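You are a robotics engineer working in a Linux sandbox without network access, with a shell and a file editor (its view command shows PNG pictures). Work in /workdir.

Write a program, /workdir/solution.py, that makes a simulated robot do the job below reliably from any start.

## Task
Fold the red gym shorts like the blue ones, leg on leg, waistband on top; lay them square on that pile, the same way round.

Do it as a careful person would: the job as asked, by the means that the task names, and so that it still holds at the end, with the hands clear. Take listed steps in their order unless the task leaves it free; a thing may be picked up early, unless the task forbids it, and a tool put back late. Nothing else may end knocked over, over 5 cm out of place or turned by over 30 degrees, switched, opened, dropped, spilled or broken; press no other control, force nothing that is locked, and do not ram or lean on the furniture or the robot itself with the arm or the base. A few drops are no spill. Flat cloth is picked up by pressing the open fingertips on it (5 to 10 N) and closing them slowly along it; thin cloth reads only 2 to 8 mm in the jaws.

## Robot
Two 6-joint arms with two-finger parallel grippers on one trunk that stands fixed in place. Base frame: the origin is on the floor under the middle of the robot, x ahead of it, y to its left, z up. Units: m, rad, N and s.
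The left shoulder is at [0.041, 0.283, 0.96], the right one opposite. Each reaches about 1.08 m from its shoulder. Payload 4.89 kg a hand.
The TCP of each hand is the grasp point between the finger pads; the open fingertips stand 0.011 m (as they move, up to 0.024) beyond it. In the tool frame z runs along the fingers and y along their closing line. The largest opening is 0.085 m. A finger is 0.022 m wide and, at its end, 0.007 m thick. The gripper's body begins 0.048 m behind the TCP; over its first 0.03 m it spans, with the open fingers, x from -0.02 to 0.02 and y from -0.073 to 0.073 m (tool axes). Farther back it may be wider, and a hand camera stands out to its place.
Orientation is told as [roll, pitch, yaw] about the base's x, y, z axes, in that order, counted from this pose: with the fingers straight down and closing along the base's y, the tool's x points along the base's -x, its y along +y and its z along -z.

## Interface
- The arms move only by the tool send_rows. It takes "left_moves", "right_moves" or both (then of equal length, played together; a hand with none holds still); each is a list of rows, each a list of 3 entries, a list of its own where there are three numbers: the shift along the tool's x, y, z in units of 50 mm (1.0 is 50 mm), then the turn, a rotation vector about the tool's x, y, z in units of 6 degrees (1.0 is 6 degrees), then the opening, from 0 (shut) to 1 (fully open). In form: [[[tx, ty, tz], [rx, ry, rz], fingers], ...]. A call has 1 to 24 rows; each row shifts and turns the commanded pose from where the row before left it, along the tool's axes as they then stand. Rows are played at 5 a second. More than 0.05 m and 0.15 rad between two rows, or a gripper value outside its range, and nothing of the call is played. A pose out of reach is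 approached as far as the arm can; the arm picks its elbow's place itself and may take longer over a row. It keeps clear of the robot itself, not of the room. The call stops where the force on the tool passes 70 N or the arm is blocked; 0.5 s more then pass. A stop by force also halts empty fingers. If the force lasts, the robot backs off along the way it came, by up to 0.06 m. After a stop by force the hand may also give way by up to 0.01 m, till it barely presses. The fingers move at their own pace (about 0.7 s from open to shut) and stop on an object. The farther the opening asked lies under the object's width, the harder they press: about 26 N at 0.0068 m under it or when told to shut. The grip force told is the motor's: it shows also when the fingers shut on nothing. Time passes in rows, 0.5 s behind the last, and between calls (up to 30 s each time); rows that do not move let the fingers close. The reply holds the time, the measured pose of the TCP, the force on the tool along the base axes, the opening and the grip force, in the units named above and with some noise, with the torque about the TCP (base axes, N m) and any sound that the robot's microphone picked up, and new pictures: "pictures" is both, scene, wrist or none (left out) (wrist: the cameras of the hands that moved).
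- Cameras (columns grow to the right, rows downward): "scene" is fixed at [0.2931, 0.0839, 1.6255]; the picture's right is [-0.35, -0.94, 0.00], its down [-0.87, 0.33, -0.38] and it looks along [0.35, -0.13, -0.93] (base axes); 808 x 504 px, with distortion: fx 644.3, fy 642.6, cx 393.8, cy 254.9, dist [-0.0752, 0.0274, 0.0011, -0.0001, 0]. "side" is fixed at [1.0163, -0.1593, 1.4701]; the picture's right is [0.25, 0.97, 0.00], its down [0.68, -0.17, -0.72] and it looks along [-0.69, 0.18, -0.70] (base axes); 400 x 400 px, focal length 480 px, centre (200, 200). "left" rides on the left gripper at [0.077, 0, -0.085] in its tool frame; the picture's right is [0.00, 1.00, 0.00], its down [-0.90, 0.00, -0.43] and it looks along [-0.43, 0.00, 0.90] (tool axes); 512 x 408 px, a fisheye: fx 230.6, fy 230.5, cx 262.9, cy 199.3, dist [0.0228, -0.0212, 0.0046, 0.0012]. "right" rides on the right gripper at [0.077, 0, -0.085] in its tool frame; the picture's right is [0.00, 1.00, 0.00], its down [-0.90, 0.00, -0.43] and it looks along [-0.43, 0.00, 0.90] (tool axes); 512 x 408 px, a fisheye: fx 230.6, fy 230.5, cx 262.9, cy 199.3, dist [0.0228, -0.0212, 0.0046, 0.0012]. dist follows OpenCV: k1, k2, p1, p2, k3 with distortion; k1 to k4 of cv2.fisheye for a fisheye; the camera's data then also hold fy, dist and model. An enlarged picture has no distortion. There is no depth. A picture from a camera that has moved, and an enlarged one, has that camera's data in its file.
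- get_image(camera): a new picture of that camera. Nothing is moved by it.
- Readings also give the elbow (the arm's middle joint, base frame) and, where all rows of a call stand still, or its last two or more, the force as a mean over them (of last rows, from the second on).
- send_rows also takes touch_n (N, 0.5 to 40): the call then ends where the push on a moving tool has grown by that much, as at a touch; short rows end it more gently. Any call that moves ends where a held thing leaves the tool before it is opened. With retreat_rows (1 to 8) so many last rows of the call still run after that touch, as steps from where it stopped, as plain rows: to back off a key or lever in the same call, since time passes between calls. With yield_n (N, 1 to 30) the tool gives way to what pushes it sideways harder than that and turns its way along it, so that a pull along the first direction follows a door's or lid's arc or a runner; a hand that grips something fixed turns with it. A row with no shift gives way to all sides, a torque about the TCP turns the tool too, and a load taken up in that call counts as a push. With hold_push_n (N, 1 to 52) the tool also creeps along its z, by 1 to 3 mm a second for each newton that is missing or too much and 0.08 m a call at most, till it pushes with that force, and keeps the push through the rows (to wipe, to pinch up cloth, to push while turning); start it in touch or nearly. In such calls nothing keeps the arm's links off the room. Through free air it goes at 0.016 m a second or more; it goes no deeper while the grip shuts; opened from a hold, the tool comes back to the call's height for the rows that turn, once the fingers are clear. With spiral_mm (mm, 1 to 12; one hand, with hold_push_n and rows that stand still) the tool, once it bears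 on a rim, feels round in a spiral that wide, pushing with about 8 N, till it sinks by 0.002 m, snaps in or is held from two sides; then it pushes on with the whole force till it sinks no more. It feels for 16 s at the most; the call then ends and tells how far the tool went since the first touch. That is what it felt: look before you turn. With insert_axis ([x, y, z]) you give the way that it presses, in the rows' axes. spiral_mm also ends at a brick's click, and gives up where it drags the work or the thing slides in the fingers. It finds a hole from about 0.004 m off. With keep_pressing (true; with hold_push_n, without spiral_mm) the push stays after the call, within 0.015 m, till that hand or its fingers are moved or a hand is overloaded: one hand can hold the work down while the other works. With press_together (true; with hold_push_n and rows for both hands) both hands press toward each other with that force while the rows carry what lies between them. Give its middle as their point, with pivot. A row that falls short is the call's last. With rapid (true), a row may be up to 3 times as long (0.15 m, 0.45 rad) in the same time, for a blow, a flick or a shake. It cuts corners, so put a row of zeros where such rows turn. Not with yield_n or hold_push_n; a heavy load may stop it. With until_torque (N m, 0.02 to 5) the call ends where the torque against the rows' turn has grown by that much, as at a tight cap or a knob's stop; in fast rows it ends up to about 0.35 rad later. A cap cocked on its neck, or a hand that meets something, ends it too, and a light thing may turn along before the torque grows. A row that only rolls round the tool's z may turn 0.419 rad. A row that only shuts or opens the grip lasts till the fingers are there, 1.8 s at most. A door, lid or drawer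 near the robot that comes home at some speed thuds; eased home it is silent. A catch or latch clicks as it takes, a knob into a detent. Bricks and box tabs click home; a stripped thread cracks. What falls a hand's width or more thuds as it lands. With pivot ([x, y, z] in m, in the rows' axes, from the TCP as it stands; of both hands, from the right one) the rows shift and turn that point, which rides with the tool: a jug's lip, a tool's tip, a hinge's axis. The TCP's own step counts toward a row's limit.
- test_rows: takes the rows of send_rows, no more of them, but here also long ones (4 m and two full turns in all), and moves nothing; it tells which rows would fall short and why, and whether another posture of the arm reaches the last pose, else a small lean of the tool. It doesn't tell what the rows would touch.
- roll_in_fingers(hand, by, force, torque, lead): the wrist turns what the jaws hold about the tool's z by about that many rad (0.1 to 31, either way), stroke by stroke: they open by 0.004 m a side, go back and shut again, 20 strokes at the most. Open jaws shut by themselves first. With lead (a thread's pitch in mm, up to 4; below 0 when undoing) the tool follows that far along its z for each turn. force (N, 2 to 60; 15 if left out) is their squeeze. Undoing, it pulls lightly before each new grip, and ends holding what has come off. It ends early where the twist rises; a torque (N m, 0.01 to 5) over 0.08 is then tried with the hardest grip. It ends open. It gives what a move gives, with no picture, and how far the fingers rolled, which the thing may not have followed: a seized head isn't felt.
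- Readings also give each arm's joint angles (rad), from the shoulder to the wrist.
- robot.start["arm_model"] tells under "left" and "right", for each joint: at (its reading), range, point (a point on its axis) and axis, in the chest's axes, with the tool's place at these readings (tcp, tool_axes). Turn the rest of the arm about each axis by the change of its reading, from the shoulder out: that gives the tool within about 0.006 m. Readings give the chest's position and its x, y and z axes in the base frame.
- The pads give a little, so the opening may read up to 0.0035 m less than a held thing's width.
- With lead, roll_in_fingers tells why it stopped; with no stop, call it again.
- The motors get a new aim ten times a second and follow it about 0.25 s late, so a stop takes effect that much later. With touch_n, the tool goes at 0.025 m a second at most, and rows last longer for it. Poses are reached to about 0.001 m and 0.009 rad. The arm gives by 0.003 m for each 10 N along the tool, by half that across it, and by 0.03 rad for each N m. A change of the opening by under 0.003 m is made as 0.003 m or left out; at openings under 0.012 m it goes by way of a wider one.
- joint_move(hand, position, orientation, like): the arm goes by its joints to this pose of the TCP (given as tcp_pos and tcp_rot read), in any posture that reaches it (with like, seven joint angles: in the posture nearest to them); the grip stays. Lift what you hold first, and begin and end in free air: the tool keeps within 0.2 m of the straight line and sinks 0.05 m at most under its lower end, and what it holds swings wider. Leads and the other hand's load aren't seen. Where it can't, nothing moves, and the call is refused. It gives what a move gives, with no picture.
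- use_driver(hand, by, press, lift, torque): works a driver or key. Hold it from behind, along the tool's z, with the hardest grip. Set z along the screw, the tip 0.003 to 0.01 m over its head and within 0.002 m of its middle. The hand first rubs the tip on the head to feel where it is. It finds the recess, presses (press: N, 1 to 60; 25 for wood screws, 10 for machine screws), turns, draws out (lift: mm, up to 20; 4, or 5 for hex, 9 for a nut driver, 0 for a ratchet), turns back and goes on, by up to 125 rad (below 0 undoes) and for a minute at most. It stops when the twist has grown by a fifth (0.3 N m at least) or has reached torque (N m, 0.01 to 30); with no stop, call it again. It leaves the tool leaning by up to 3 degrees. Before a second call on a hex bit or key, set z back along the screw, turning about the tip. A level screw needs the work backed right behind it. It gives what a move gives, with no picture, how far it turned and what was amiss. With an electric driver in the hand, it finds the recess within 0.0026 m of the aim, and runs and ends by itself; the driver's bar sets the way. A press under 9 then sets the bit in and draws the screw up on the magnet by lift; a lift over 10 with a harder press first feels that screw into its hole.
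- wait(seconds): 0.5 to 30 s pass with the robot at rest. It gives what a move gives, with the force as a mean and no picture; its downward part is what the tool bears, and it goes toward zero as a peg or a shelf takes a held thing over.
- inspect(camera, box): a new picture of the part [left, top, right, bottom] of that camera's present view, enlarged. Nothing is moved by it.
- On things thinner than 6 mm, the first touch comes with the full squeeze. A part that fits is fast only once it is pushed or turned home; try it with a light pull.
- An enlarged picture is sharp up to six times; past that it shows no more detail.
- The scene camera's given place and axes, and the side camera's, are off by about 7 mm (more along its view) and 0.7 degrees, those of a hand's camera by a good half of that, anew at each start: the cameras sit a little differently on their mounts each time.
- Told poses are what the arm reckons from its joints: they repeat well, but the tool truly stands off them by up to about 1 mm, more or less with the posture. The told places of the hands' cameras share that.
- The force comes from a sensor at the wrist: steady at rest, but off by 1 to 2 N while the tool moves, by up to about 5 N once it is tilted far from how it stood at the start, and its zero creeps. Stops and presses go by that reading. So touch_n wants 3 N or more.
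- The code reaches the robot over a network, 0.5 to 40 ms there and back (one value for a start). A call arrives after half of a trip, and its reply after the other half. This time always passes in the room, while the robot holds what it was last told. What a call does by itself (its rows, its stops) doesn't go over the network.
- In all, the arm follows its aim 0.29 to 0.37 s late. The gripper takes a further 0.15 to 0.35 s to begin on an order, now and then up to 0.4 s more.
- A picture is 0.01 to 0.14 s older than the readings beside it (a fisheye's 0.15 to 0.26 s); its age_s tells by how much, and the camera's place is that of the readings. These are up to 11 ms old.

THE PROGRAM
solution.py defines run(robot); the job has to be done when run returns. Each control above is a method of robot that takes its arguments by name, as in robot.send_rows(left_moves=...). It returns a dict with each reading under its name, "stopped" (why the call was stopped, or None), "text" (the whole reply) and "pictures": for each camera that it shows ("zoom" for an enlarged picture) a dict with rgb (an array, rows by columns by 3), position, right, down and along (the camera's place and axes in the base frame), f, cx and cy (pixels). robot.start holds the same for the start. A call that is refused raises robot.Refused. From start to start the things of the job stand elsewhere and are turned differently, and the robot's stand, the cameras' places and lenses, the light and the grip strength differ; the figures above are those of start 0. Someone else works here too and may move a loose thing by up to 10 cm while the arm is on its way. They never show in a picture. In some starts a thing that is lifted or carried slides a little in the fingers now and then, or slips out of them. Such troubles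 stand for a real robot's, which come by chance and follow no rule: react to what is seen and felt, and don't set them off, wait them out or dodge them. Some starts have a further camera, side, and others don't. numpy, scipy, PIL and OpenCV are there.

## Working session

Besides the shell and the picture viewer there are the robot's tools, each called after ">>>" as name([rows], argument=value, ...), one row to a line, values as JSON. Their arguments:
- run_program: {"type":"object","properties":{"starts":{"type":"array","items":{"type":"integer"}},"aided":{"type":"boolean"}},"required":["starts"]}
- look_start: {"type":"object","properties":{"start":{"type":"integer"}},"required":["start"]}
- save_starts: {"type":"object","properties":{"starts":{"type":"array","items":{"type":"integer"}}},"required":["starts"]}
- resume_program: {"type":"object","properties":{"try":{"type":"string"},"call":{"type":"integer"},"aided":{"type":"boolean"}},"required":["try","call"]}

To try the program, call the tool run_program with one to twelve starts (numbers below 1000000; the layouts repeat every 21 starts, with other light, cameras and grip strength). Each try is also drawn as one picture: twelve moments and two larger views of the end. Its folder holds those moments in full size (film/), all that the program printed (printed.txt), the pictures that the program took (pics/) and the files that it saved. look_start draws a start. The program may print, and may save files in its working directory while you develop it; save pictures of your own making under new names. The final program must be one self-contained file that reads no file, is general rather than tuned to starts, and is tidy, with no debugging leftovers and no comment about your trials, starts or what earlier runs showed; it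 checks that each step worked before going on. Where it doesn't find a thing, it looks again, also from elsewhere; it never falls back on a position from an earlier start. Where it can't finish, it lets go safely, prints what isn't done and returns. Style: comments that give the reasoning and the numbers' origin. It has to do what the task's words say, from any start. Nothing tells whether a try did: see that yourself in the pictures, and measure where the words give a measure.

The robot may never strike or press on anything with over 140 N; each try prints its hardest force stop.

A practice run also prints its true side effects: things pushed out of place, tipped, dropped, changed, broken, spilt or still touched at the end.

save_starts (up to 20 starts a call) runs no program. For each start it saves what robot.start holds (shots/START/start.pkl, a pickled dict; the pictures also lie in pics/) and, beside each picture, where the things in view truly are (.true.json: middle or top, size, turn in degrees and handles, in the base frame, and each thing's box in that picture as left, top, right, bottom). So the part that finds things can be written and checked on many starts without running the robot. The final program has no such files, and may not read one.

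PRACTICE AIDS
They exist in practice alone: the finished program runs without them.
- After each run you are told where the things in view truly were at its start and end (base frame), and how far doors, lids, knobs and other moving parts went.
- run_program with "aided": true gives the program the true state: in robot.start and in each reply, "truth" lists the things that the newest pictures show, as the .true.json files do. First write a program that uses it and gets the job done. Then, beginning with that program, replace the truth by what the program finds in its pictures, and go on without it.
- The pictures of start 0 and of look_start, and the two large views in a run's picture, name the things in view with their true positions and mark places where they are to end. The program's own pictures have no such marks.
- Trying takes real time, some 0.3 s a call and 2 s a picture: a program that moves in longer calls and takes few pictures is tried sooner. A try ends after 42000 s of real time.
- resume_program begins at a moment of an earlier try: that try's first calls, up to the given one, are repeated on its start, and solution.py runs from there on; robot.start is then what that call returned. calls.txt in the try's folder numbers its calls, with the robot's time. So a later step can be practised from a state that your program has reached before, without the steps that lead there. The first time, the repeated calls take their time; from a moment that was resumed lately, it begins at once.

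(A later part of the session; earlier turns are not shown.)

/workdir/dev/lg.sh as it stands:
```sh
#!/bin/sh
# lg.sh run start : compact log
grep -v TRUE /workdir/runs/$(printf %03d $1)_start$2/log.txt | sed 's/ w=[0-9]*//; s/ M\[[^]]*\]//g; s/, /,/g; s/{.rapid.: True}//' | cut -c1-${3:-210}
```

View /workdir/pics/a.png

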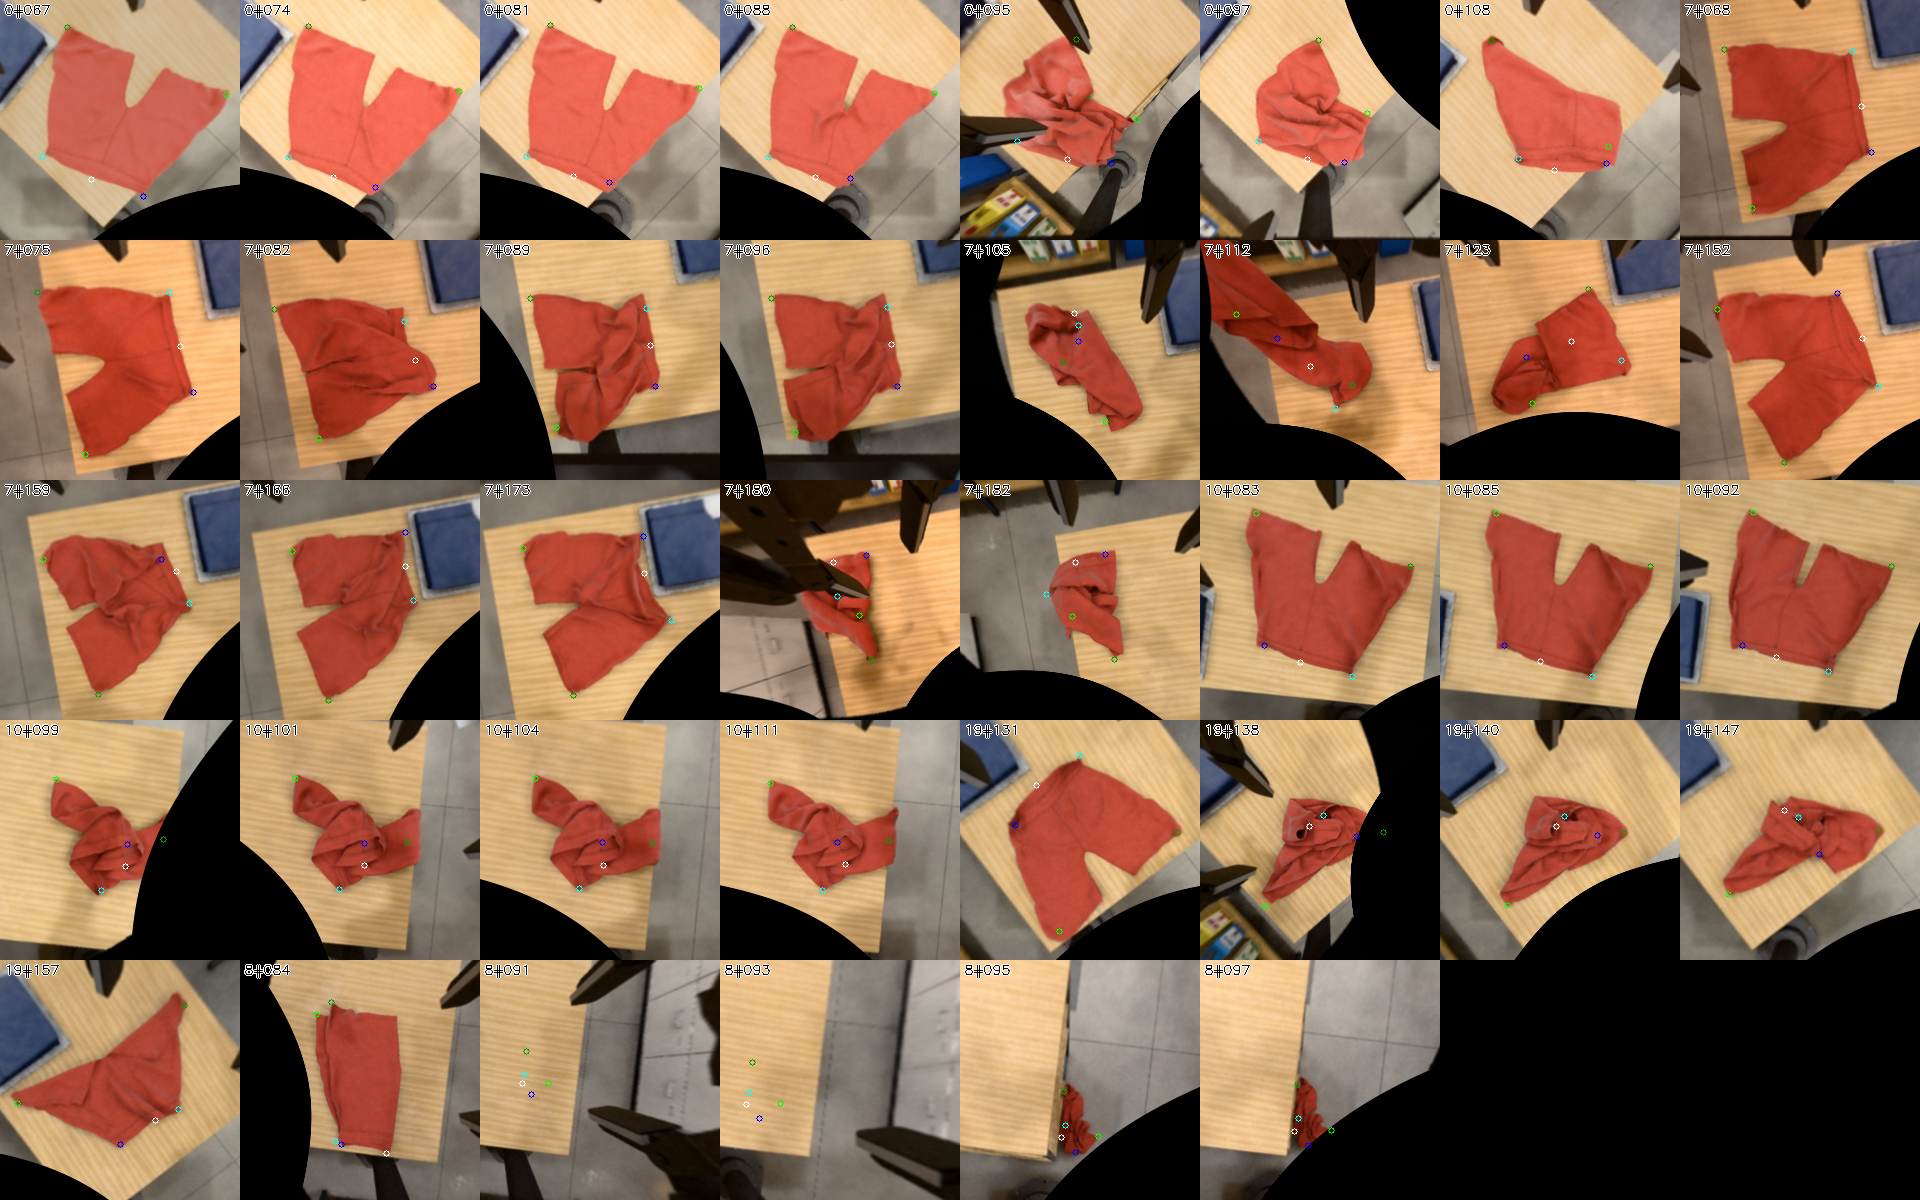

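```bash
cd /workdir && python dev/sheet.py pics/a.png 320 0.38 6 $(for s in 0 1 2 7 8 10 13 14 17 19; do echo 17:$s:spread_by_waist; done); python dev/sheet.py pics/b.png 380 0.3 5 $(for s in 2 8 13 14 17; do echo "17:$s:fold_legs>look"; done) '17:2:slide>look' '17:13:slide>look' '17:2:lay_on_pile>look>' '17:13:lay_on_pile>look>' '17:17:lay_on_pile>look>'
```

```text
(no output)
```

View /workdir/pics/a.png

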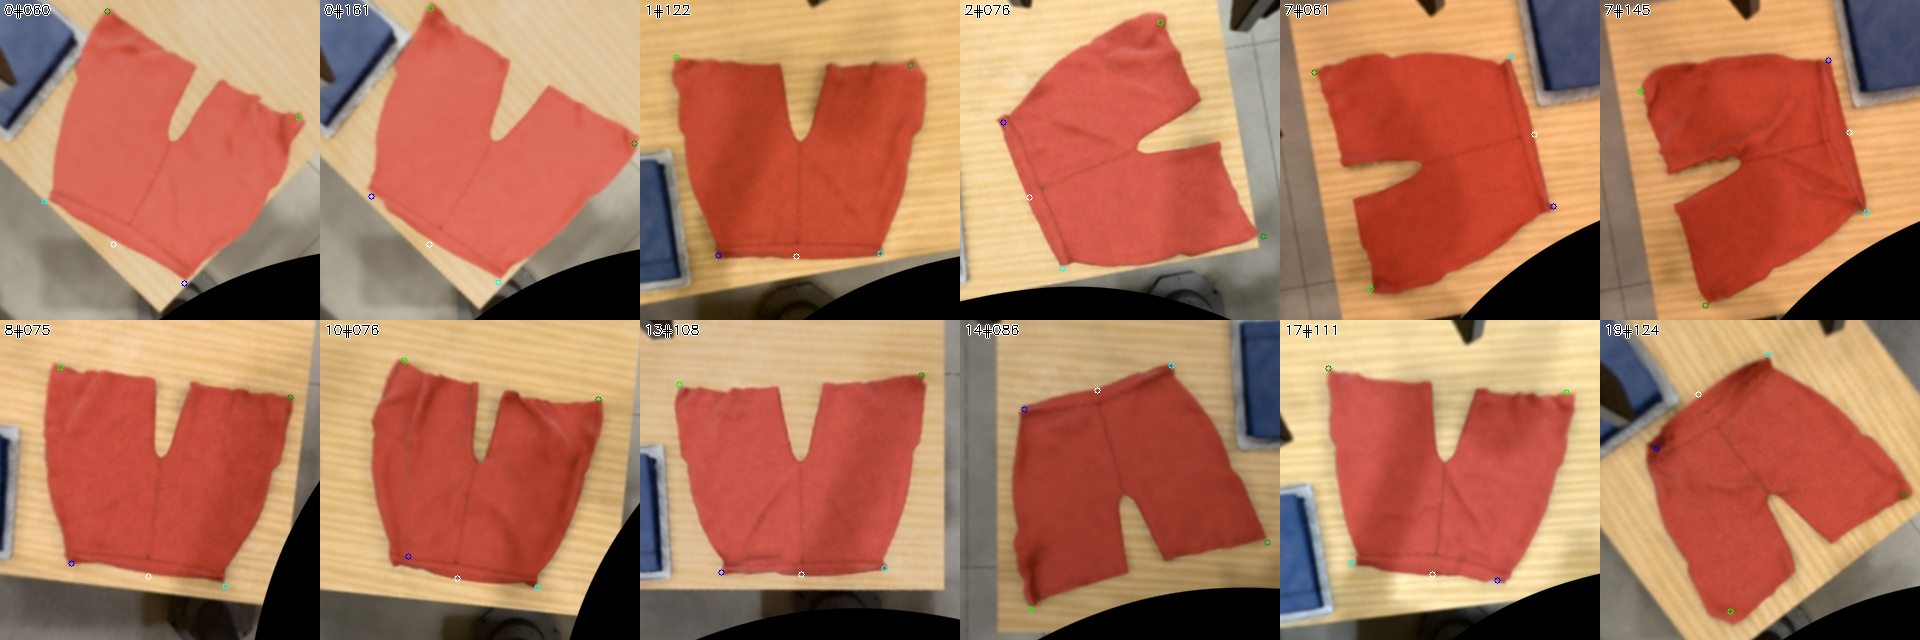

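View /workdir/pics/b.png

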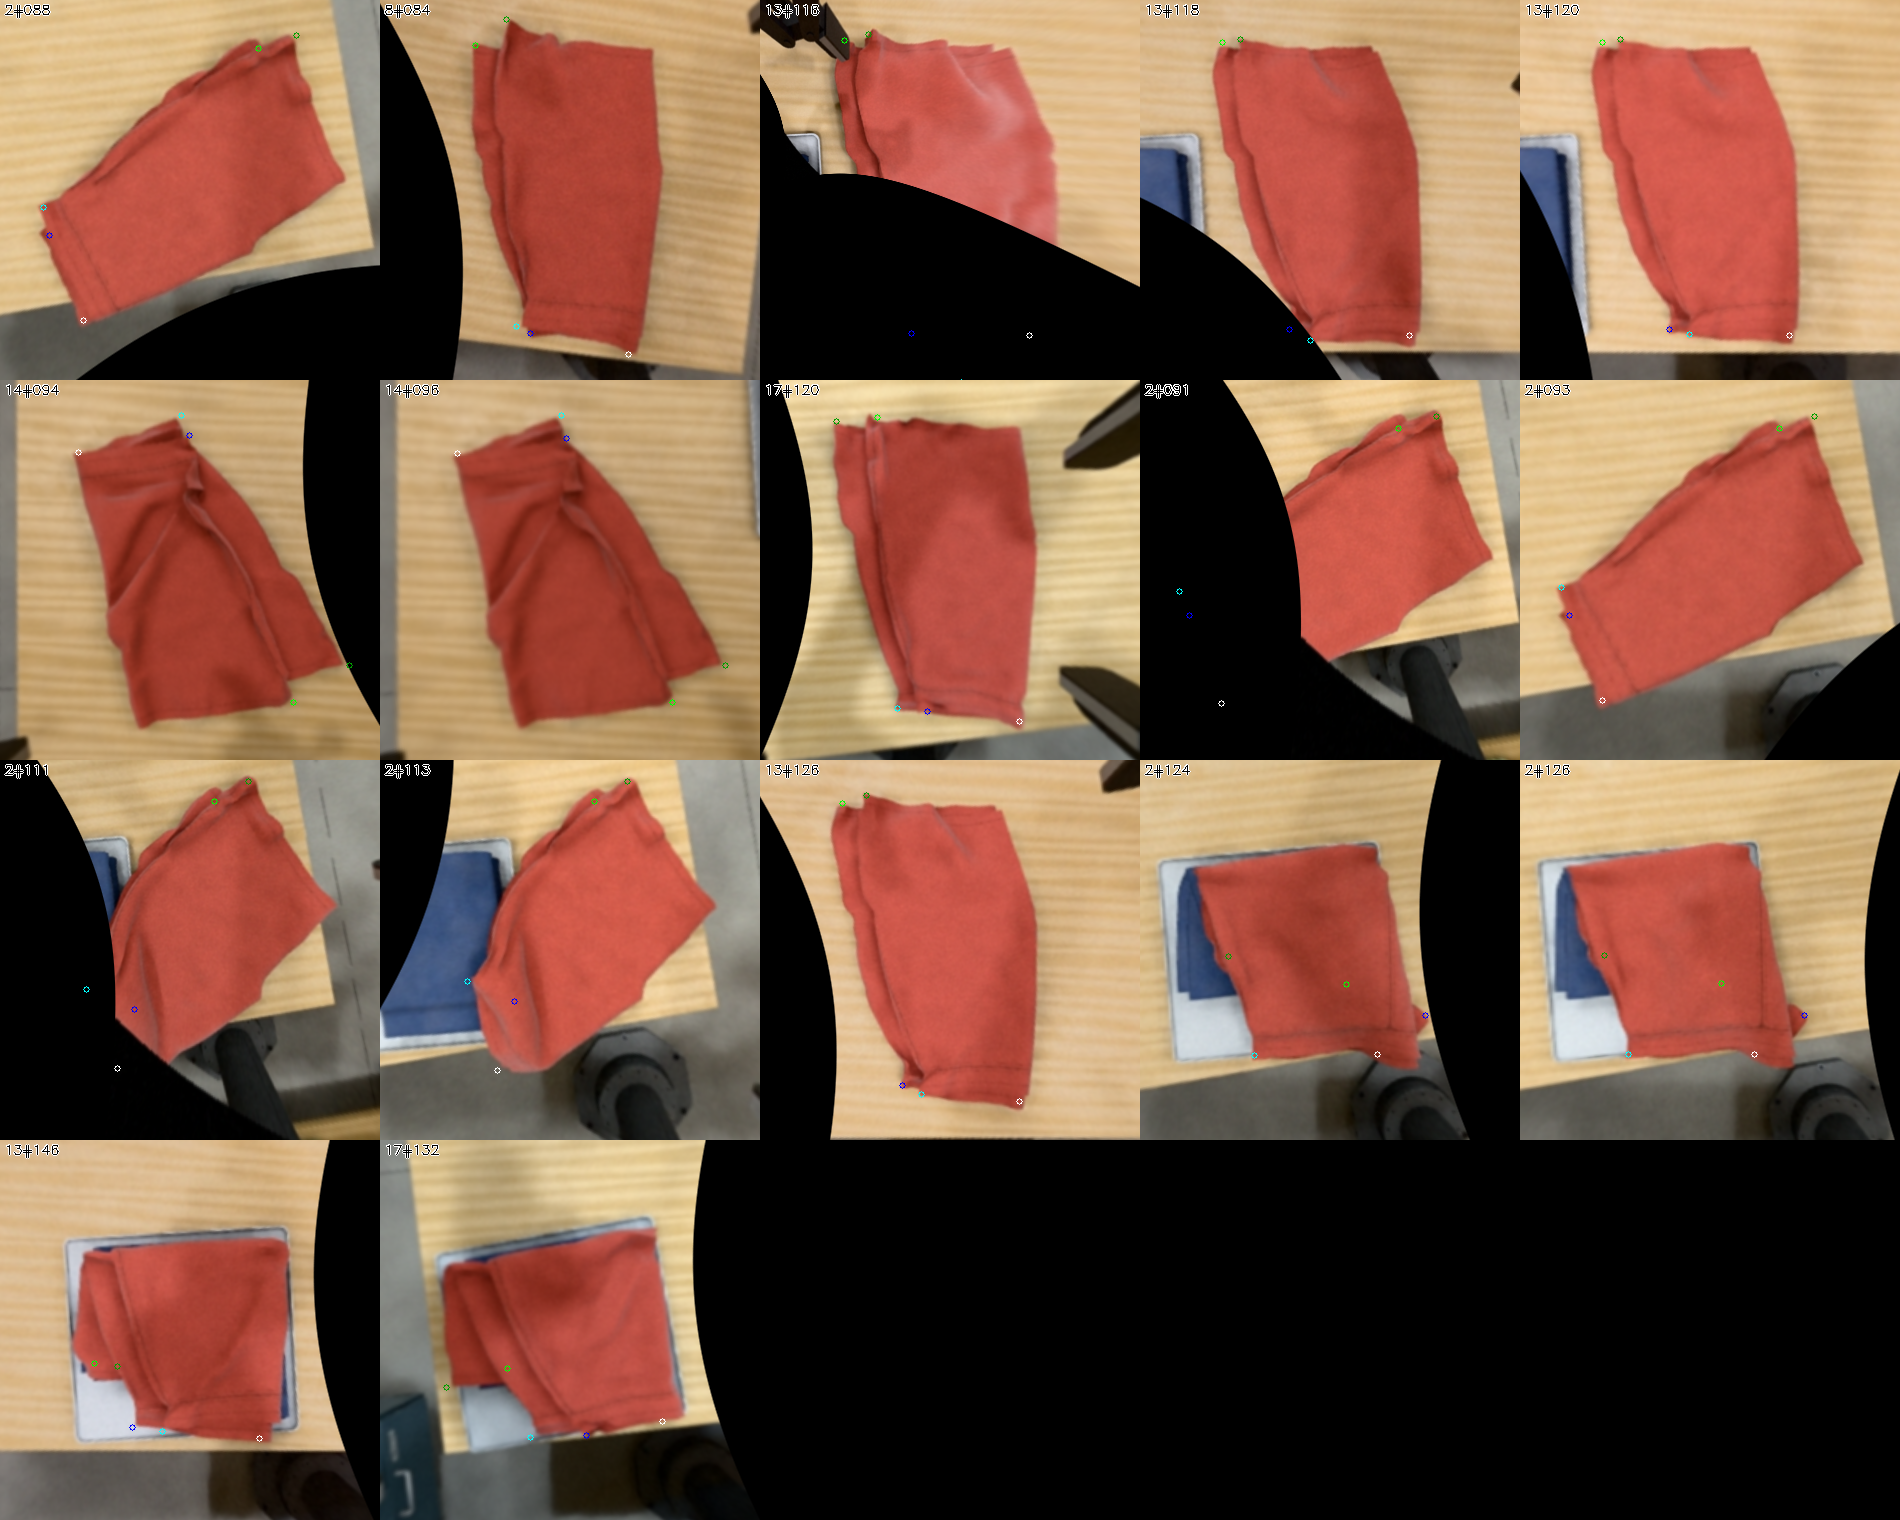

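```bash
cd /workdir && sed -i "s/ | cut -c1/ | sed 's\/do>step>\/\/; s\/>find>view\/\/; s\/{.camera.: \/\/' | cut -c1/" dev/lg.sh; dev/lg.sh 17 1 330| sed -n '/STEP open/,/STEP heap/p'; dev/lg.sh 17 2 330| sed -n '/STEP open/,$p'; dev/lg.sh 17 13 330| sed -n '/STEP open/,$p'
```

```text
STEP open 327.1
seen [0.53  0.022 3.12 ] [0.994 0.004 0.011 0.207]
#123 t=330.0 fold_legs>take>pinch>travel n=10  l[0.61,-0.181,0.914] F[0.1,-0.3,0.2] w0.032 r[0.934,-0.263,0.916] F[-0.2,0.4,0.0] w0.032 
#124 t=331.9 fold_legs>take>pinch n=6  l[0.612,-0.182,0.783] F[-0.1,-0.9,0.4] w0.032 r[0.935,-0.265,0.782] F[-0.1,0.8,0.3] w0.0324 
#125 t=338.4 fold_legs>take>pinch n=5 {'hold_push_n': 7} l[0.612,-0.182,0.777] F[1.3,0.2,7.0] w0.0035 r[0.935,-0.264,0.777] F[0.3,0.0,6.0] w0.0023 
fold ('left','right') 0.24 0.7
#126 t=342.3 fold_legs>carry n=24  l[0.606,-0.349,0.867] F[0.5,0.1,-0.4] w0.0035 r[0.933,-0.405,0.903] F[0.1,0.3,-1.1] w0.0023 
    EXTRA ['left hand out of reach,approached as far as the arm can: row 11 (row 11: the arm would meet the other arm; short by 0.01 m and 0.017 rad)','right hand out of reach,approached as far as the arm can: row 11 (row 11: the arm would meet the other arm; short by 0.01 m and 0.0 rad)']
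#127 t=343.8 fold_legs>carry n=3  l[0.605,-0.3,0.857] F[0.5,-0.8,-0.8] w0.0035 r[0.916,-0.343,0.877] F[0.0,0.2,-0.5] w0.0023 
Going back a step: the hands did not get to their goal.
STEP heap 343.8
STEP open 199.8
seen [0.688 0.572 1.955] [0.996 0.004 0.017 0.328]
#80 t=202.6 fold_legs>take>pinch>travel n=10  l[0.532,0.417,0.914] F[0.1,-0.1,0.3] w0.0404 r[0.578,0.085,0.912] F[-0.1,-0.4,0.0] w0.0404 
#81 t=204.4 fold_legs>take>pinch n=6  l[0.533,0.417,0.782] F[0.4,-0.1,0.7] w0.0404 r[0.578,0.086,0.782] F[-0.4,0.1,0.2] w0.0404 
#82 t=207.3 fold_legs>take>pinch n=5 {'hold_push_n': 7} l[0.534,0.418,0.777] F[-0.4,-0.3,9.2] w0.0072 r[0.58,0.087,0.778] F[1.1,1.1,7.6] w0.0029 
fold ('left','right') 0.24 0.7
#83 t=212.8 fold_legs>carry n=24  l[0.637,0.46,0.821] F[-0.9,0.7,0.5] w0.0032 r[0.804,0.17,0.841] F[-0.8,0.0,-0.3] w0.0029 
#84 t=214.2 fold_legs>carry n=3  l[0.669,0.473,0.787] F[-0.5,-0.5,1.1] w0.0032 r[0.847,0.186,0.789] F[-1.8,-0.2,1.0] w0.0029 
#85 t=215.6 fold_legs>let_go>grip n=1  l[0.669,0.473,0.787] F[-1.1,0.8,0.9] w0.0404 r[0.847,0.187,0.789] F[-0.3,-1.0,0.4] w0.0396 
#86 t=217.3 fold_legs>let_go>lift n=5  l[0.669,0.473,0.908] F[-0.4,0.2,0.9] w0.0404 r[0.846,0.186,0.912] F[-0.5,-1.0,-0.4] w0.0396 
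#87 t=220.8 fold_legs>look>travel n=14  l[0.765,0.341,1.155] F[0.0,0.3,-0.4] w0.0852 r[0.42,-0.58,1.184] F[0.2,0.2,-0.7] w0.0852 
#88 get_image fold_legs>look>picture 'left'}
seen half [0.441 0.474 1.977] [1.047 0.005 0.02 ]
STEP halved 220.8
lay plans [(None,0.3403,0.26),(array([0.61,0.04,3.27]),0.0369,0.26),(None,0.3403,0.3),(array([0.63,0.06,3.14]),0.0507,0.3)]
#89 t=225.0 lay_on_pile>slide>rub>travel n=12  l[0.584,0.42,0.862] F[-0.6,-0.1,1.2] w0.0248 r[0.73,0.204,0.861] F[-0.1,-0.6,-0.1] w0.0248 
#90 t=228.7 lay_on_pile>slide>look>travel n=14  l[0.822,0.199,1.032] F[-0.2,0.1,0.6] w0.0852 r[0.42,-0.581,1.181] F[0.3,0.2,-0.7] w0.0852 
#91 get_image lay_on_pile>slide>look>picture 'left'}
#92 t=231.7 lay_on_pile>slide>look>travel n=11  l[0.768,0.277,1.214] F[-0.3,-0.1,-0.2] w0.0852 r[0.42,-0.58,1.184] F[0.3,-0.2,-0.7] w0.0852 
#93 get_image lay_on_pile>slide>look>picture 'left'}
#94 t=234.6 lay_on_pile>move_tray>look_at_pile>travel n=11  l[0.704,0.866,1.152] F[-0.1,-0.1,-0.3] w0.0852 r[0.42,-0.58,1.184] F[-0.1,-0.2,-0.4] w0.0852 
#95 get_image lay_on_pile>move_tray>look_at_pile>picture 'left'}
pile -1 [0.504 0.738 3.239] [np.float64(0.0088),np.float64(0.0024)]
#96 t=237.2 lay_on_pile>move_tray>push_tray>travel n=9  l[0.601,1.119,0.905] F[-0.1,0.1,0.2] w0.0852 
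#97 t=238.7 lay_on_pile>move_tray>push_tray n=4  l[0.6,1.119,0.811] F[-0.3,0.1,0.5] w0.0852 
#98 t=241.2 lay_on_pile>move_tray>push_tray n=3 {'touch_n': 12} l[0.6,1.12,0.765] F[-0.3,0.1,1.1] w0.0852 
#99 t=246.1 lay_on_pile>move_tray>push_tray n=21  l[0.64,0.703,0.764] F[-0.4,-0.3,-0.2] w0.0852 
#100 t=247.9 lay_on_pile>move_tray>push_tray>lift n=6  l[0.64,0.703,0.914] F[-0.5,0.4,0.6] w0.0852 
#101 t=250.1 lay_on_pile>move_tray>look_at_pile>travel n=7  l[0.664,0.569,1.155] F[-0.4,0.0,0.1] w0.0852 r[0.42,-0.58,1.184] F[0.1,-0.2,-0.1] w0.0852 
#102 get_image lay_on_pile>move_tray>look_at_pile>picture 'left'}
#103 t=252.6 lay_on_pile>move_tray>look>travel n=9  l[0.744,0.335,1.155] F[-0.5,0.4,0.4] w0.0852 r[0.419,-0.58,1.184] F[-0.2,-0.4,-0.3] w0.0852 
#104 get_image lay_on_pile>move_tray>look>picture 'left'}
Going back a step: the fingers did not get hold of the cloth.
#105 t=254.6 do>look>travel n=6  l[0.704,0.225,1.215] F[-0.8,-0.2,0.1] w0.0852 r[0.42,-0.58,1.183] F[-0.2,-0.2,0.0] w0.0852 
#106 get_image do>look>picture 'left'}
STEP halved 254.6
lay plans [(None,0.417,0.26),(array([0.61,0.04,3.27]),0.0228,0.26),(None,0.417,0.3),(array([0.63,0.06,3.14]),0.0367,0.3)]
#107 t=258.7 lay_on_pile>slide>rub>travel n=12  l[0.585,0.423,0.862] F[-0.3,0.3,0.0] w0.0252 r[0.721,0.208,0.865] F[-0.3,-0.5,0.0] w0.0248 
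#108 t=260.0 lay_on_pile>slide>rub n=4  l[0.585,0.423,0.809] F[-1.6,-0.1,3.4] w0.0252 r[0.72,0.207,0.808] F[0.4,0.2,-0.7] w0.0248 STOP stopped in row 4 (left hand): the force on the tool passed its limit at 89 N (the readings are from after the 
    EXTRA ['stops so far: 1,the hardest at 89 N']
#109 t=261.7 lay_on_pile>slide>rub>lift n=5  l[0.585,0.423,0.914] F[0.0,-0.1,0.1] w0.0252 r[0.719,0.206,0.914] F[-0.3,-0.2,-0.7] w0.0248 
    EXTRA ['stops so far: 1,the hardest at 89 N']
#110 t=265.6 lay_on_pile>slide>look>travel n=16  l[0.821,0.2,1.034] F[-0.1,0.1,0.2] w0.0852 r[0.42,-0.581,1.184] F[0.1,0.3,-0.3] w0.0852 
    EXTRA ['stops so far: 1,the hardest at 89 N']
#111 get_image lay_on_pile>slide>look>picture 'left'}
#112 t=267.8 lay_on_pile>slide>look>travel n=7  l[0.703,0.175,1.154] F[-0.5,0.0,0.5] w0.0852 r[0.42,-0.581,1.183] F[0.1,-0.1,-0.4] w0.0852 
    EXTRA ['stops so far: 1,the hardest at 89 N']
#113 get_image lay_on_pile>slide>look>picture 'left'}
#114 t=270.3 lay_on_pile>look_at_pile>travel n=9  l[0.742,0.459,1.154] F[-0.4,-0.5,-0.1] w0.0852 r[0.42,-0.58,1.184] F[-0.2,-0.1,-0.1] w0.0852 
    EXTRA ['stops so far: 1,the hardest at 89 N']
#115 get_image lay_on_pile>look_at_pile>picture 'left'}
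#116 t=274.2 lay_on_pile>take>pinch>travel n=11  l[0.802,0.293,0.915] F[-0.9,-0.2,-0.6] w0.0451 r[0.622,0.128,0.916] F[-0.7,-0.5,-0.4] w0.0451 
    EXTRA ['stops so far: 1,the hardest at 89 N']
#117 t=276.9 lay_on_pile>take>pinch n=6  l[0.802,0.293,0.783] F[-0.4,-0.8,1.5] w0.0451 r[0.622,0.127,0.782] F[0.1,-0.1,0.2] w0.0451 
    EXTRA ['stops so far: 1,the hardest at 89 N']
#118 t=283.4 lay_on_pile>take>pinch n=5 {'hold_push_n': 10} l[0.802,0.292,0.778] F[-2.3,0.1,10.8] w0.0036 r[0.623,0.128,0.778] F[1.3,0.4,10.5] w0.0076 
    EXTRA ['stops so far: 1,the hardest at 89 N']
#119 t=288.5 lay_on_pile>hang>carry n=22  l[0.488,0.59,1.102] F[0.1,-1.1,-0.6] w0.0036 r[0.511,0.34,1.099] F[-0.2,-0.8,-1.9] w0.0067 
    EXTRA ['stops so far: 1,the hardest at 89 N']
#120 t=291.6 lay_on_pile>lay>carry n=12  l[0.762,0.621,0.824] F[-1.0,-2.1,0.6] w0.0036 r[0.776,0.36,0.821] F[-3.3,0.2,3.5] w0.0067 
    EXTRA ['stops so far: 1,the hardest at 89 N']
#121 t=293.5 lay_on_pile>lay>let_go>grip n=1  l[0.762,0.621,0.824] F[-0.6,-0.2,0.9] w0.0408 r[0.777,0.359,0.821] F[0.1,-1.4,2.9] w0.0404 
    EXTRA ['stops so far: 1,the hardest at 89 N']
#122 t=295.0 lay_on_pile>lay>let_go>lift n=4  l[0.763,0.621,0.914] F[-0.2,-0.4,-0.1] w0.0408 r[0.777,0.36,0.906] F[-0.3,-0.9,-0.1] w0.04 
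    EXTRA ['stops so far: 1,the hardest at 89 N']
#123 t=298.9 lay_on_pile>look>travel n=16  l[0.663,0.57,1.154] F[-0.5,-0.1,-0.3] w0.0852 r[0.42,-0.581,1.179] F[-0.3,0.0,-0.2] w0.0848 
    EXTRA ['stops so far: 1,the hardest at 89 N']
#124 get_image lay_on_pile>look>picture 'left'}
#125 t=300.7 lay_on_pile>look>travel n=5  l[0.649,0.472,1.155] F[-0.6,0.2,0.2] w0.0852 r[0.421,-0.58,1.184] F[-0.4,-0.4,-0.2] w0.0848 
    EXTRA ['stops so far: 1,the hardest at 89 N']
#126 get_image lay_on_pile>look>picture 'left'}
RES final edges [-0.008 -0.059] [ 0.063 -0.034] size [0.336 0.323] [-0.007 -0.022 -0.01 ] [1.125 0.016 0.055]
#127 t=303.8 tidy_up>move_tray>push_tray>travel n=12  l[0.684,0.278,0.905] F[-0.4,-0.5,0.1] w0.0852 
    EXTRA ['stops so far: 1,the hardest at 89 N']
#128 t=305.3 tidy_up>move_tray>push_tray n=4  l[0.682,0.278,0.811] F[-0.2,0.1,0.3] w0.0852 
    EXTRA ['stops so far: 1,the hardest at 89 N']
#129 t=307.8 tidy_up>move_tray>push_tray n=3 {'touch_n': 12} l[0.682,0.278,0.765] F[-0.5,-0.4,0.7] w0.0852 
    EXTRA ['stops so far: 1,the hardest at 89 N']
#130 t=311.5 tidy_up>move_tray>push_tray n=15  l[0.656,0.554,0.765] F[0.2,0.4,0.1] w0.0852 
    EXTRA ['stops so far: 1,the hardest at 89 N']
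#131 t=313.4 tidy_up>move_tray>push_tray>lift n=6  l[0.656,0.553,0.914] F[-0.7,-0.4,-0.2] w0.0852 
    EXTRA ['stops so far: 1,the hardest at 89 N']
#132 t=315.5 tidy_up>move_tray>look>travel n=7  l[0.665,0.643,1.154] F[-0.1,-0.3,-0.4] w0.0852 r[0.42,-0.58,1.183] F[0.0,-0.3,-0.3] w0.0848 
    EXTRA ['stops so far: 1,the hardest at 89 N']
#133 get_image tidy_up>move_tray>look>picture 'left'}
#134 t=317.4 tidy_up>travel n=6  l[0.42,0.579,1.184] F[-0.2,0.0,0.0] w0.0852 r[0.419,-0.58,1.184] F[0.0,-0.1,-0.4] w0.0848 
    EXTRA ['stops so far: 1,the hardest at 89 N']
STEP open 296.7
seen [0.428 0.161 3.176] [0.965 0.005 0.02  0.199]
#109 t=299.4 fold_legs>take>pinch>travel n=9  l[0.842,-0.11,0.915] F[0.2,0.0,-0.5] w0.04 r[0.521,-0.038,0.914] F[0.0,-1.0,0.8] w0.04 
#110 t=301.6 fold_legs>take>pinch n=6  l[0.842,-0.11,0.784] F[0.2,-0.2,-0.5] w0.04 r[0.52,-0.038,0.782] F[-0.4,-0.4,1.1] w0.04 
#111 t=304.2 fold_legs>take>pinch n=5 {'hold_push_n': 7} l[0.845,-0.11,0.777] F[-0.5,-0.8,7.0] w0.002 r[0.521,-0.038,0.777] F[-0.9,-0.9,7.2] w0.0023 
fold ('right','left') 0.0 0.7
#112 t=309.1 fold_legs>carry n=21  l[0.831,0.446,0.785] F[-0.2,-0.6,-0.6] w0.002 r[0.501,0.342,0.791] F[-0.7,-1.1,0.5] w0.0023 
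#113 t=310.5 fold_legs>let_go>grip n=1  l[0.831,0.446,0.785] F[-0.2,-0.7,1.1] w0.04 r[0.501,0.342,0.791] F[-0.9,-1.1,0.6] w0.0403 
#114 t=311.6 fold_legs>let_go>lift n=5  l[0.831,0.446,0.84] F[-0.8,0.2,-0.7] w0.04 r[0.501,0.341,0.839] F[0.2,-0.8,-0.2] w0.0403 
    EXTRA ['right hand out of reach,approached as far as the arm can: row 2 (row 2: the arm would meet the other arm; short by 0.006 m and 0.0 rad)']
#115 t=313.6 fold_legs>look>travel n=15  l[0.825,0.437,0.852] F[-0.5,0.4,-0.4] w0.0853 r[0.501,0.34,0.84] F[-1.2,-0.7,0.4] w0.0847 
    EXTRA ['right hand out of reach,approached as far as the arm can: row 1 (row 1: the arm would meet the other arm; short by 0.042 m and 0.017 rad)']
#116 get_image fold_legs>look>picture 'left'}
#117 t=317.4 fold_legs>look>travel n=15  l[0.759,0.286,1.094] F[0.2,-0.5,-0.5] w0.0853 r[0.42,-0.579,1.186] F[-0.2,-0.3,0.2] w0.0847 
#118 get_image fold_legs>look>picture 'left'}
#119 t=319.3 fold_legs>look>travel n=6  l[0.68,0.236,1.214] F[0.3,0.3,-0.5] w0.0853 r[0.42,-0.58,1.184] F[-0.1,-0.8,0.5] w0.0847 
#120 get_image fold_legs>look>picture 'left'}
seen half [0.423 0.15  3.186] [1.07  0.007 0.021]
STEP halved 319.3
lay plans [(None,0.1453,0.0),(array([0.46,0.02,3.14]),0.0083,0.0),(None,0.077,-0.04),(array([0.46,0.09,3.01]),0.0075,-0.04)]
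#121 t=323.6 lay_on_pile>slide>rub>travel n=12  l[0.775,0.324,0.862] F[0.0,-0.2,-0.2] w0.0249 r[0.53,0.265,0.864] F[0.1,-0.8,0.8] w0.0252 
#122 t=325.6 lay_on_pile>slide>rub n=4  l[0.776,0.326,0.782] F[0.3,0.3,0.1] w0.0249 r[0.528,0.265,0.782] F[-0.5,-0.4,0.5] w0.0252 
#123 t=328.7 lay_on_pile>slide>rub n=12 {'hold_push_n': 5} l[0.822,0.177,0.778] F[-0.5,2.8,5.9] w0.0249 r[0.572,0.127,0.778] F[-0.3,2.0,4.5] w0.0252 
#124 t=330.4 lay_on_pile>slide>rub>lift n=5  l[0.822,0.176,0.912] F[0.3,0.6,-0.1] w0.0249 r[0.572,0.126,0.912] F[0.5,-0.2,0.3] w0.0252 
#125 t=333.7 lay_on_pile>slide>look>travel n=13  l[0.707,0.085,1.094] F[0.8,0.2,-0.2] w0.0847 r[0.42,-0.58,1.182] F[0.1,0.3,0.5] w0.0847 
#126 get_image lay_on_pile>slide>look>picture 'left'}
#127 t=336.4 lay_on_pile>move_tray>look_at_pile>travel n=10  l[0.651,0.613,1.156] F[0.5,0.1,0.2] w0.0847 r[0.42,-0.58,1.184] F[-0.1,-0.3,0.1] w0.0847 
#128 get_image lay_on_pile>move_tray>look_at_pile>picture 'left'}
pile -1 [0.455 0.506 3.197] [np.float64(0.0088),np.float64(0.0028)]
#129 t=339.2 lay_on_pile>move_tray>push_tray>travel n=10  l[0.568,0.882,0.905] F[0.5,-0.6,0.0] w0.0847 
#130 t=340.6 lay_on_pile>move_tray>push_tray n=4  l[0.566,0.882,0.811] F[0.5,-0.3,-0.1] w0.0847 
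#131 t=343.1 lay_on_pile>move_tray>push_tray n=3 {'touch_n': 12} l[0.567,0.882,0.766] F[0.6,0.1,0.3] w0.0847 
#132 t=345.9 lay_on_pile>move_tray>push_tray n=11  l[0.576,0.714,0.764] F[0.5,-0.5,0.5] w0.0847 
#133 t=347.8 lay_on_pile>move_tray>push_tray>lift n=6  l[0.575,0.714,0.914] F[0.1,0.3,-0.8] w0.0847 
#134 t=349.9 lay_on_pile>move_tray>look_at_pile>travel n=7  l[0.586,0.582,1.154] F[-0.2,-0.1,-0.7] w0.0847 r[0.42,-0.58,1.183] F[-0.1,-0.3,1.1] w0.0847 
#135 get_image lay_on_pile>move_tray>look_at_pile>picture 'left'}
pile -1 [0.463 0.36  3.196] [np.float64(0.0088),np.float64(0.0026)]
#136 t=353.5 lay_on_pile>move_tray>look>travel n=14  l[0.709,0.094,1.093] F[0.2,0.5,-0.2] w0.0847 r[0.42,-0.58,1.184] F[-0.2,-0.6,0.9] w0.0847 
#137 get_image lay_on_pile>move_tray>look>picture 'left'}
#138 t=356.8 lay_on_pile>take>pinch>travel n=12  l[0.726,0.28,0.914] F[0.5,-0.5,0.4] w0.0447 r[0.728,0.033,0.917] F[0.3,-0.5,0.8] w0.0447 
#139 t=358.7 lay_on_pile>take>pinch n=6  l[0.726,0.279,0.783] F[0.2,-0.3,0.2] w0.0447 r[0.73,0.031,0.783] F[0.3,0.0,2.2] w0.0447 
#140 t=363.1 lay_on_pile>take>pinch n=5 {'hold_push_n': 10} l[0.726,0.279,0.776] F[-1.2,0.4,10.2] w0.0081 r[0.731,0.031,0.779] F[0.4,-0.9,10.4] w0.0081 
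#141 t=368.2 lay_on_pile>hang>carry n=22  l[0.419,0.618,1.104] F[1.0,-1.1,-1.4] w0.0035 r[0.433,0.363,1.102] F[0.7,0.8,-1.2] w0.0067 
#142 t=371.2 lay_on_pile>lay>carry n=12  l[0.693,0.635,0.825] F[-1.1,-0.5,1.0] w0.0035 r[0.7,0.372,0.822] F[-1.1,0.9,1.3] w0.0049 
#143 t=372.7 lay_on_pile>lay>let_go>grip n=1  l[0.694,0.635,0.824] F[0.0,-0.3,-0.3] w0.0403 r[0.7,0.372,0.822] F[1.5,0.8,0.7] w0.0397 
#144 t=374.1 lay_on_pile>lay>let_go>lift n=4  l[0.693,0.635,0.914] F[0.4,0.0,-0.9] w0.0403 r[0.7,0.372,0.91] F[0.5,0.9,-1.9] w0.0397 
#145 t=378.0 lay_on_pile>look>travel n=16  l[0.582,0.59,1.154] F[0.6,-0.1,-0.2] w0.0847 r[0.417,-0.579,1.183] F[0.3,0.1,0.4] w0.0847 
#146 get_image lay_on_pile>look>picture 'left'}
RES final edges [ 0.    -0.013] [0.032 0.01 ] size [0.297 0.321] [-0.025  0.018 -0.11 ] [1.104 0.008 0.021]
#147 t=380.3 tidy_up>travel n=8  l[0.42,0.579,1.183] F[0.5,0.3,0.1] w0.0847 r[0.42,-0.58,1.183] F[0.3,-0.5,0.8] w0.0847 
```

```bash
cd /workdir && grep -h EXTRA runs/017*/log.txt | grep -v "^    EXTRA \['stops so far" | cut -c1-200 | sed 's/[0-9.]\+/N/g' | sort | uniq -c | sort -rn | head -20; sed -i 's/grep -v TRUE/grep -v "TRUE\\|EXTRA ..stops so"/' dev/lg.sh; dev/lg.sh 17 9 200| sed -n '/STEP heap/,$p' | grep -v 'travel\|get_image' | sed 's/shake_out>//'; python dev/sheet.py pics/a.png 240 0.42 8 17:9:shake_out 17:1:shake_out 17:19:shake_out 17:17:shake_out 17:5:shake_out 17:5:spread_by
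```

```text
      4     EXTRA ['right hand out of reach, approached as far as the arm can: row N (row N: the arm would meet the other arm; short by N m and N rad)']
      2     EXTRA ['left hand out of reach, approached as far as the arm can: row N (row N: the arm would meet the other arm; short by N m and N rad)']
      1     EXTRA ['left hand out of reach, approached as far as the arm can: row N (row N: the arm would meet the other arm; short by N m and N rad)', 'right hand out of reach, approached as far as 
STEP heap 36.8
seen [0.364 0.266 3.53 ] [0.201 0.105 0.296 0.107]
#25 t=54.3 take>pinch n=6  l[0.729,0.153,0.786] F[-0.1,-0.1,9.0] w0.0408 
#26 t=56.6 take>pinch n=5 {'hold_push_n': 7} l[0.728,0.154,0.788] F[-0.2,3.0,8.5] w0.0052 
#27 t=61.3 trail>carry n=20  l[0.695,0.214,1.487] F[1.2,-2.9,-1.7] w0.0044 
#28 t=66.0 trail>carry n=20  l[0.996,0.56,0.916] F[0.4,-0.6,0.5] w0.004 
#29 t=67.4 trail>let_go>grip n=1  l[0.996,0.56,0.916] F[0.2,-0.3,0.5] w0.04 
#30 t=68.7 trail>let_go>lift n=3  l[0.996,0.56,0.946] F[0.5,-0.7,0.0] w0.04 
#34 t=74.6 trail>take>pinch n=6  l[1.013,0.382,0.784] F[0.1,-1.0,2.6] w0.04 
#35 t=81.1 trail>take>pinch n=5 {'hold_push_n': 7} l[1.015,0.382,0.781] F[-0.1,-0.2,7.2] w0.0068 
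#36 t=84.6 trail>carry n=24  l[0.819,0.252,1.272] F[1.0,-1.0,0.6] w0.0 STOP stopped in row 15 (left hand): the held thing left the tool; the commanded pose is now the measured one
Going back a step: the cloth slipped out of the fingers.
STEP heap 86.7
seen [0.871 0.632 1.277] [0.318 0.077 0.275 0.068]
#40 t=90.4 take>pinch n=6  l[0.816,0.363,0.782] F[-0.3,0.5,2.1] w0.04 
#41 t=96.8 take>pinch n=5 {'hold_push_n': 7} l[0.816,0.363,0.779] F[0.5,-1.3,7.9] w0.006 
#42 t=101.8 trail>carry n=21  l[0.69,0.209,1.486] F[1.5,-1.9,-1.7] w0.004 
#43 t=106.4 trail>carry n=20  l[0.996,0.559,0.915] F[0.5,-0.2,0.3] w0.004 
#44 t=107.9 trail>let_go>grip n=1  l[0.996,0.559,0.915] F[0.8,-0.9,0.5] w0.04 
#45 t=109.2 trail>let_go>lift n=3  l[0.996,0.558,0.945] F[0.3,-0.8,0.1] w0.04 
#49 t=114.9 trail>take>pinch n=6  l[0.867,0.281,0.783] F[-0.1,0.6,2.4] w0.0404 
#50 t=121.3 trail>take>pinch n=5 {'hold_push_n': 7} l[0.867,0.281,0.782] F[-0.4,1.0,6.7] w0.0052 
#51 t=126.7 trail>carry n=23  l[0.597,0.117,1.488] F[1.9,-2.2,-1.7] w0.004 
#52 t=130.5 trail>carry n=16  l[0.838,0.508,1.072] F[-0.3,0.0,-0.3] w0.0036 
#56 t=137.6 trail>take>pinch n=6  r[0.708,0.291,0.786] F[-0.9,1.3,3.6] w0.0404 
#57 t=141.1 trail>take>pinch n=5 {'hold_push_n': 7} r[0.711,0.292,0.782] F[-1.0,4.0,6.5] w0.0032 
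spread plan [0.966 0.352 0.   ] 0.0066 room 0.024
#58 t=147.1 spread>hang>carry n=24  l[0.474,0.474,1.267] F[0.2,-0.3,-0.5] w0.0036 r[0.473,0.228,1.264] F[-0.5,1.9,-1.2] w0.0029 
#59 t=152.7 spread>carry n=7 {'touch_n': 7} l[0.474,0.6,1.268] F[-0.2,-0.3,0.3] w0.0 r[0.474,0.103,1.266] F[-0.6,-0.2,-1.7] w0.0029 STOP stopped in row 4 (left hand): the held thing left the
Going back a step: the cloth slipped out of the fingers.
STEP heap 152.7
#60 t=154.1 put_down>let_go>grip n=1  l[0.474,0.6,1.268] F[-0.4,-0.5,0.4] w0.04 
#61 t=155.4 put_down>let_go>lift n=3  l[0.474,0.6,1.297] F[0.4,0.5,-0.6] w0.04 
#63 t=160.4 put_down n=14  r[0.63,0.159,0.915] F[-0.3,0.5,0.4] w0.0029 
#64 t=161.7 put_down>let_go>grip n=1  r[0.63,0.159,0.915] F[-0.3,0.7,0.3] w0.04 
#65 t=162.9 put_down>let_go>lift n=3  r[0.63,0.159,0.945] F[0.4,1.3,0.2] w0.04 
#69 t=170.0 take>pinch n=6  l[0.633,0.264,0.784] F[-0.2,0.9,3.7] w0.0404 
#70 t=172.9 take>pinch n=5 {'hold_push_n': 7} l[0.634,0.264,0.783] F[-0.7,1.5,6.2] w0.0048 
#71 t=177.8 trail>carry n=21  l[0.691,0.211,1.488] F[1.2,-2.3,-2.2] w0.004 
#72 t=182.5 trail>carry n=20  l[0.994,0.557,0.912] F[0.7,-0.8,0.8] w0.004 
#73 t=184.2 trail>let_go>grip n=1  l[0.994,0.557,0.913] F[0.4,-0.8,0.7] w0.04 
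#74 t=185.4 trail>let_go>lift n=3  l[0.994,0.557,0.942] F[0.1,-0.9,0.5] w0.04 
#78 t=191.3 trail>take>pinch n=6  l[0.699,0.345,0.782] F[0.2,0.3,0.3] w0.0396 
#79 t=197.8 trail>take>pinch n=5 {'hold_push_n': 7} l[0.699,0.346,0.777] F[-0.9,0.7,6.8] w0.004 
#80 t=202.9 trail>carry n=22  l[0.596,0.12,1.489] F[1.4,-2.2,-1.7] w0.004 
#81 t=206.8 trail>carry n=16  l[0.838,0.511,1.076] F[0.0,-0.1,-0.1] w0.004 
#85 t=215.1 trail>take>pinch n=6  r[0.578,0.224,0.782] F[-0.5,0.7,1.0] w0.04 
#86 t=221.5 trail>take>pinch n=5 {'hold_push_n': 7} r[0.578,0.226,0.779] F[-0.8,2.3,7.5] w0.0068 
spread plan [0.966 0.352 0.   ] 0.0066 room 0.024
#87 t=227.5 spread>hang>carry n=24  l[0.475,0.544,1.267] F[0.3,-0.5,-1.1] w0.004 r[0.473,0.16,1.263] F[-0.3,1.6,-1.0] w0.0036 
#88 t=228.4 spread>hang>carry n=1  l[0.475,0.544,1.267] F[0.4,-0.4,-0.9] w0.004 r[0.473,0.16,1.262] F[-0.4,1.6,-1.0] w0.0036 
#89 t=234.4 spread>carry n=5 {'touch_n': 7} l[0.473,0.682,1.266] F[0.1,0.2,-1.7] w0.0036 r[0.474,0.022,1.267] F[-0.5,0.9,-0.3] w0.0 STOP stopped in row 5 (right hand): the held thing left th
Going back a step: the cloth slipped out of the fingers.
STEP heap 234.4
#90 t=235.9 put_down>let_go>grip n=1  r[0.474,0.022,1.267] F[-0.5,1.0,0.0] w0.04 
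#91 t=237.2 put_down>let_go>lift n=3  r[0.474,0.022,1.297] F[-0.6,0.6,0.1] w0.04 
#93 t=244.5 put_down n=18  l[0.679,0.399,0.915] F[-0.4,0.1,-0.2] w0.0036 
#94 t=246.0 put_down>let_go>grip n=1  l[0.678,0.399,0.915] F[0.1,0.1,0.5] w0.0404 
#95 t=247.3 put_down>let_go>lift n=3  l[0.678,0.399,0.945] F[-0.1,-0.1,-0.7] w0.0404 
FAILED the red shorts are not to be seen on the table
```

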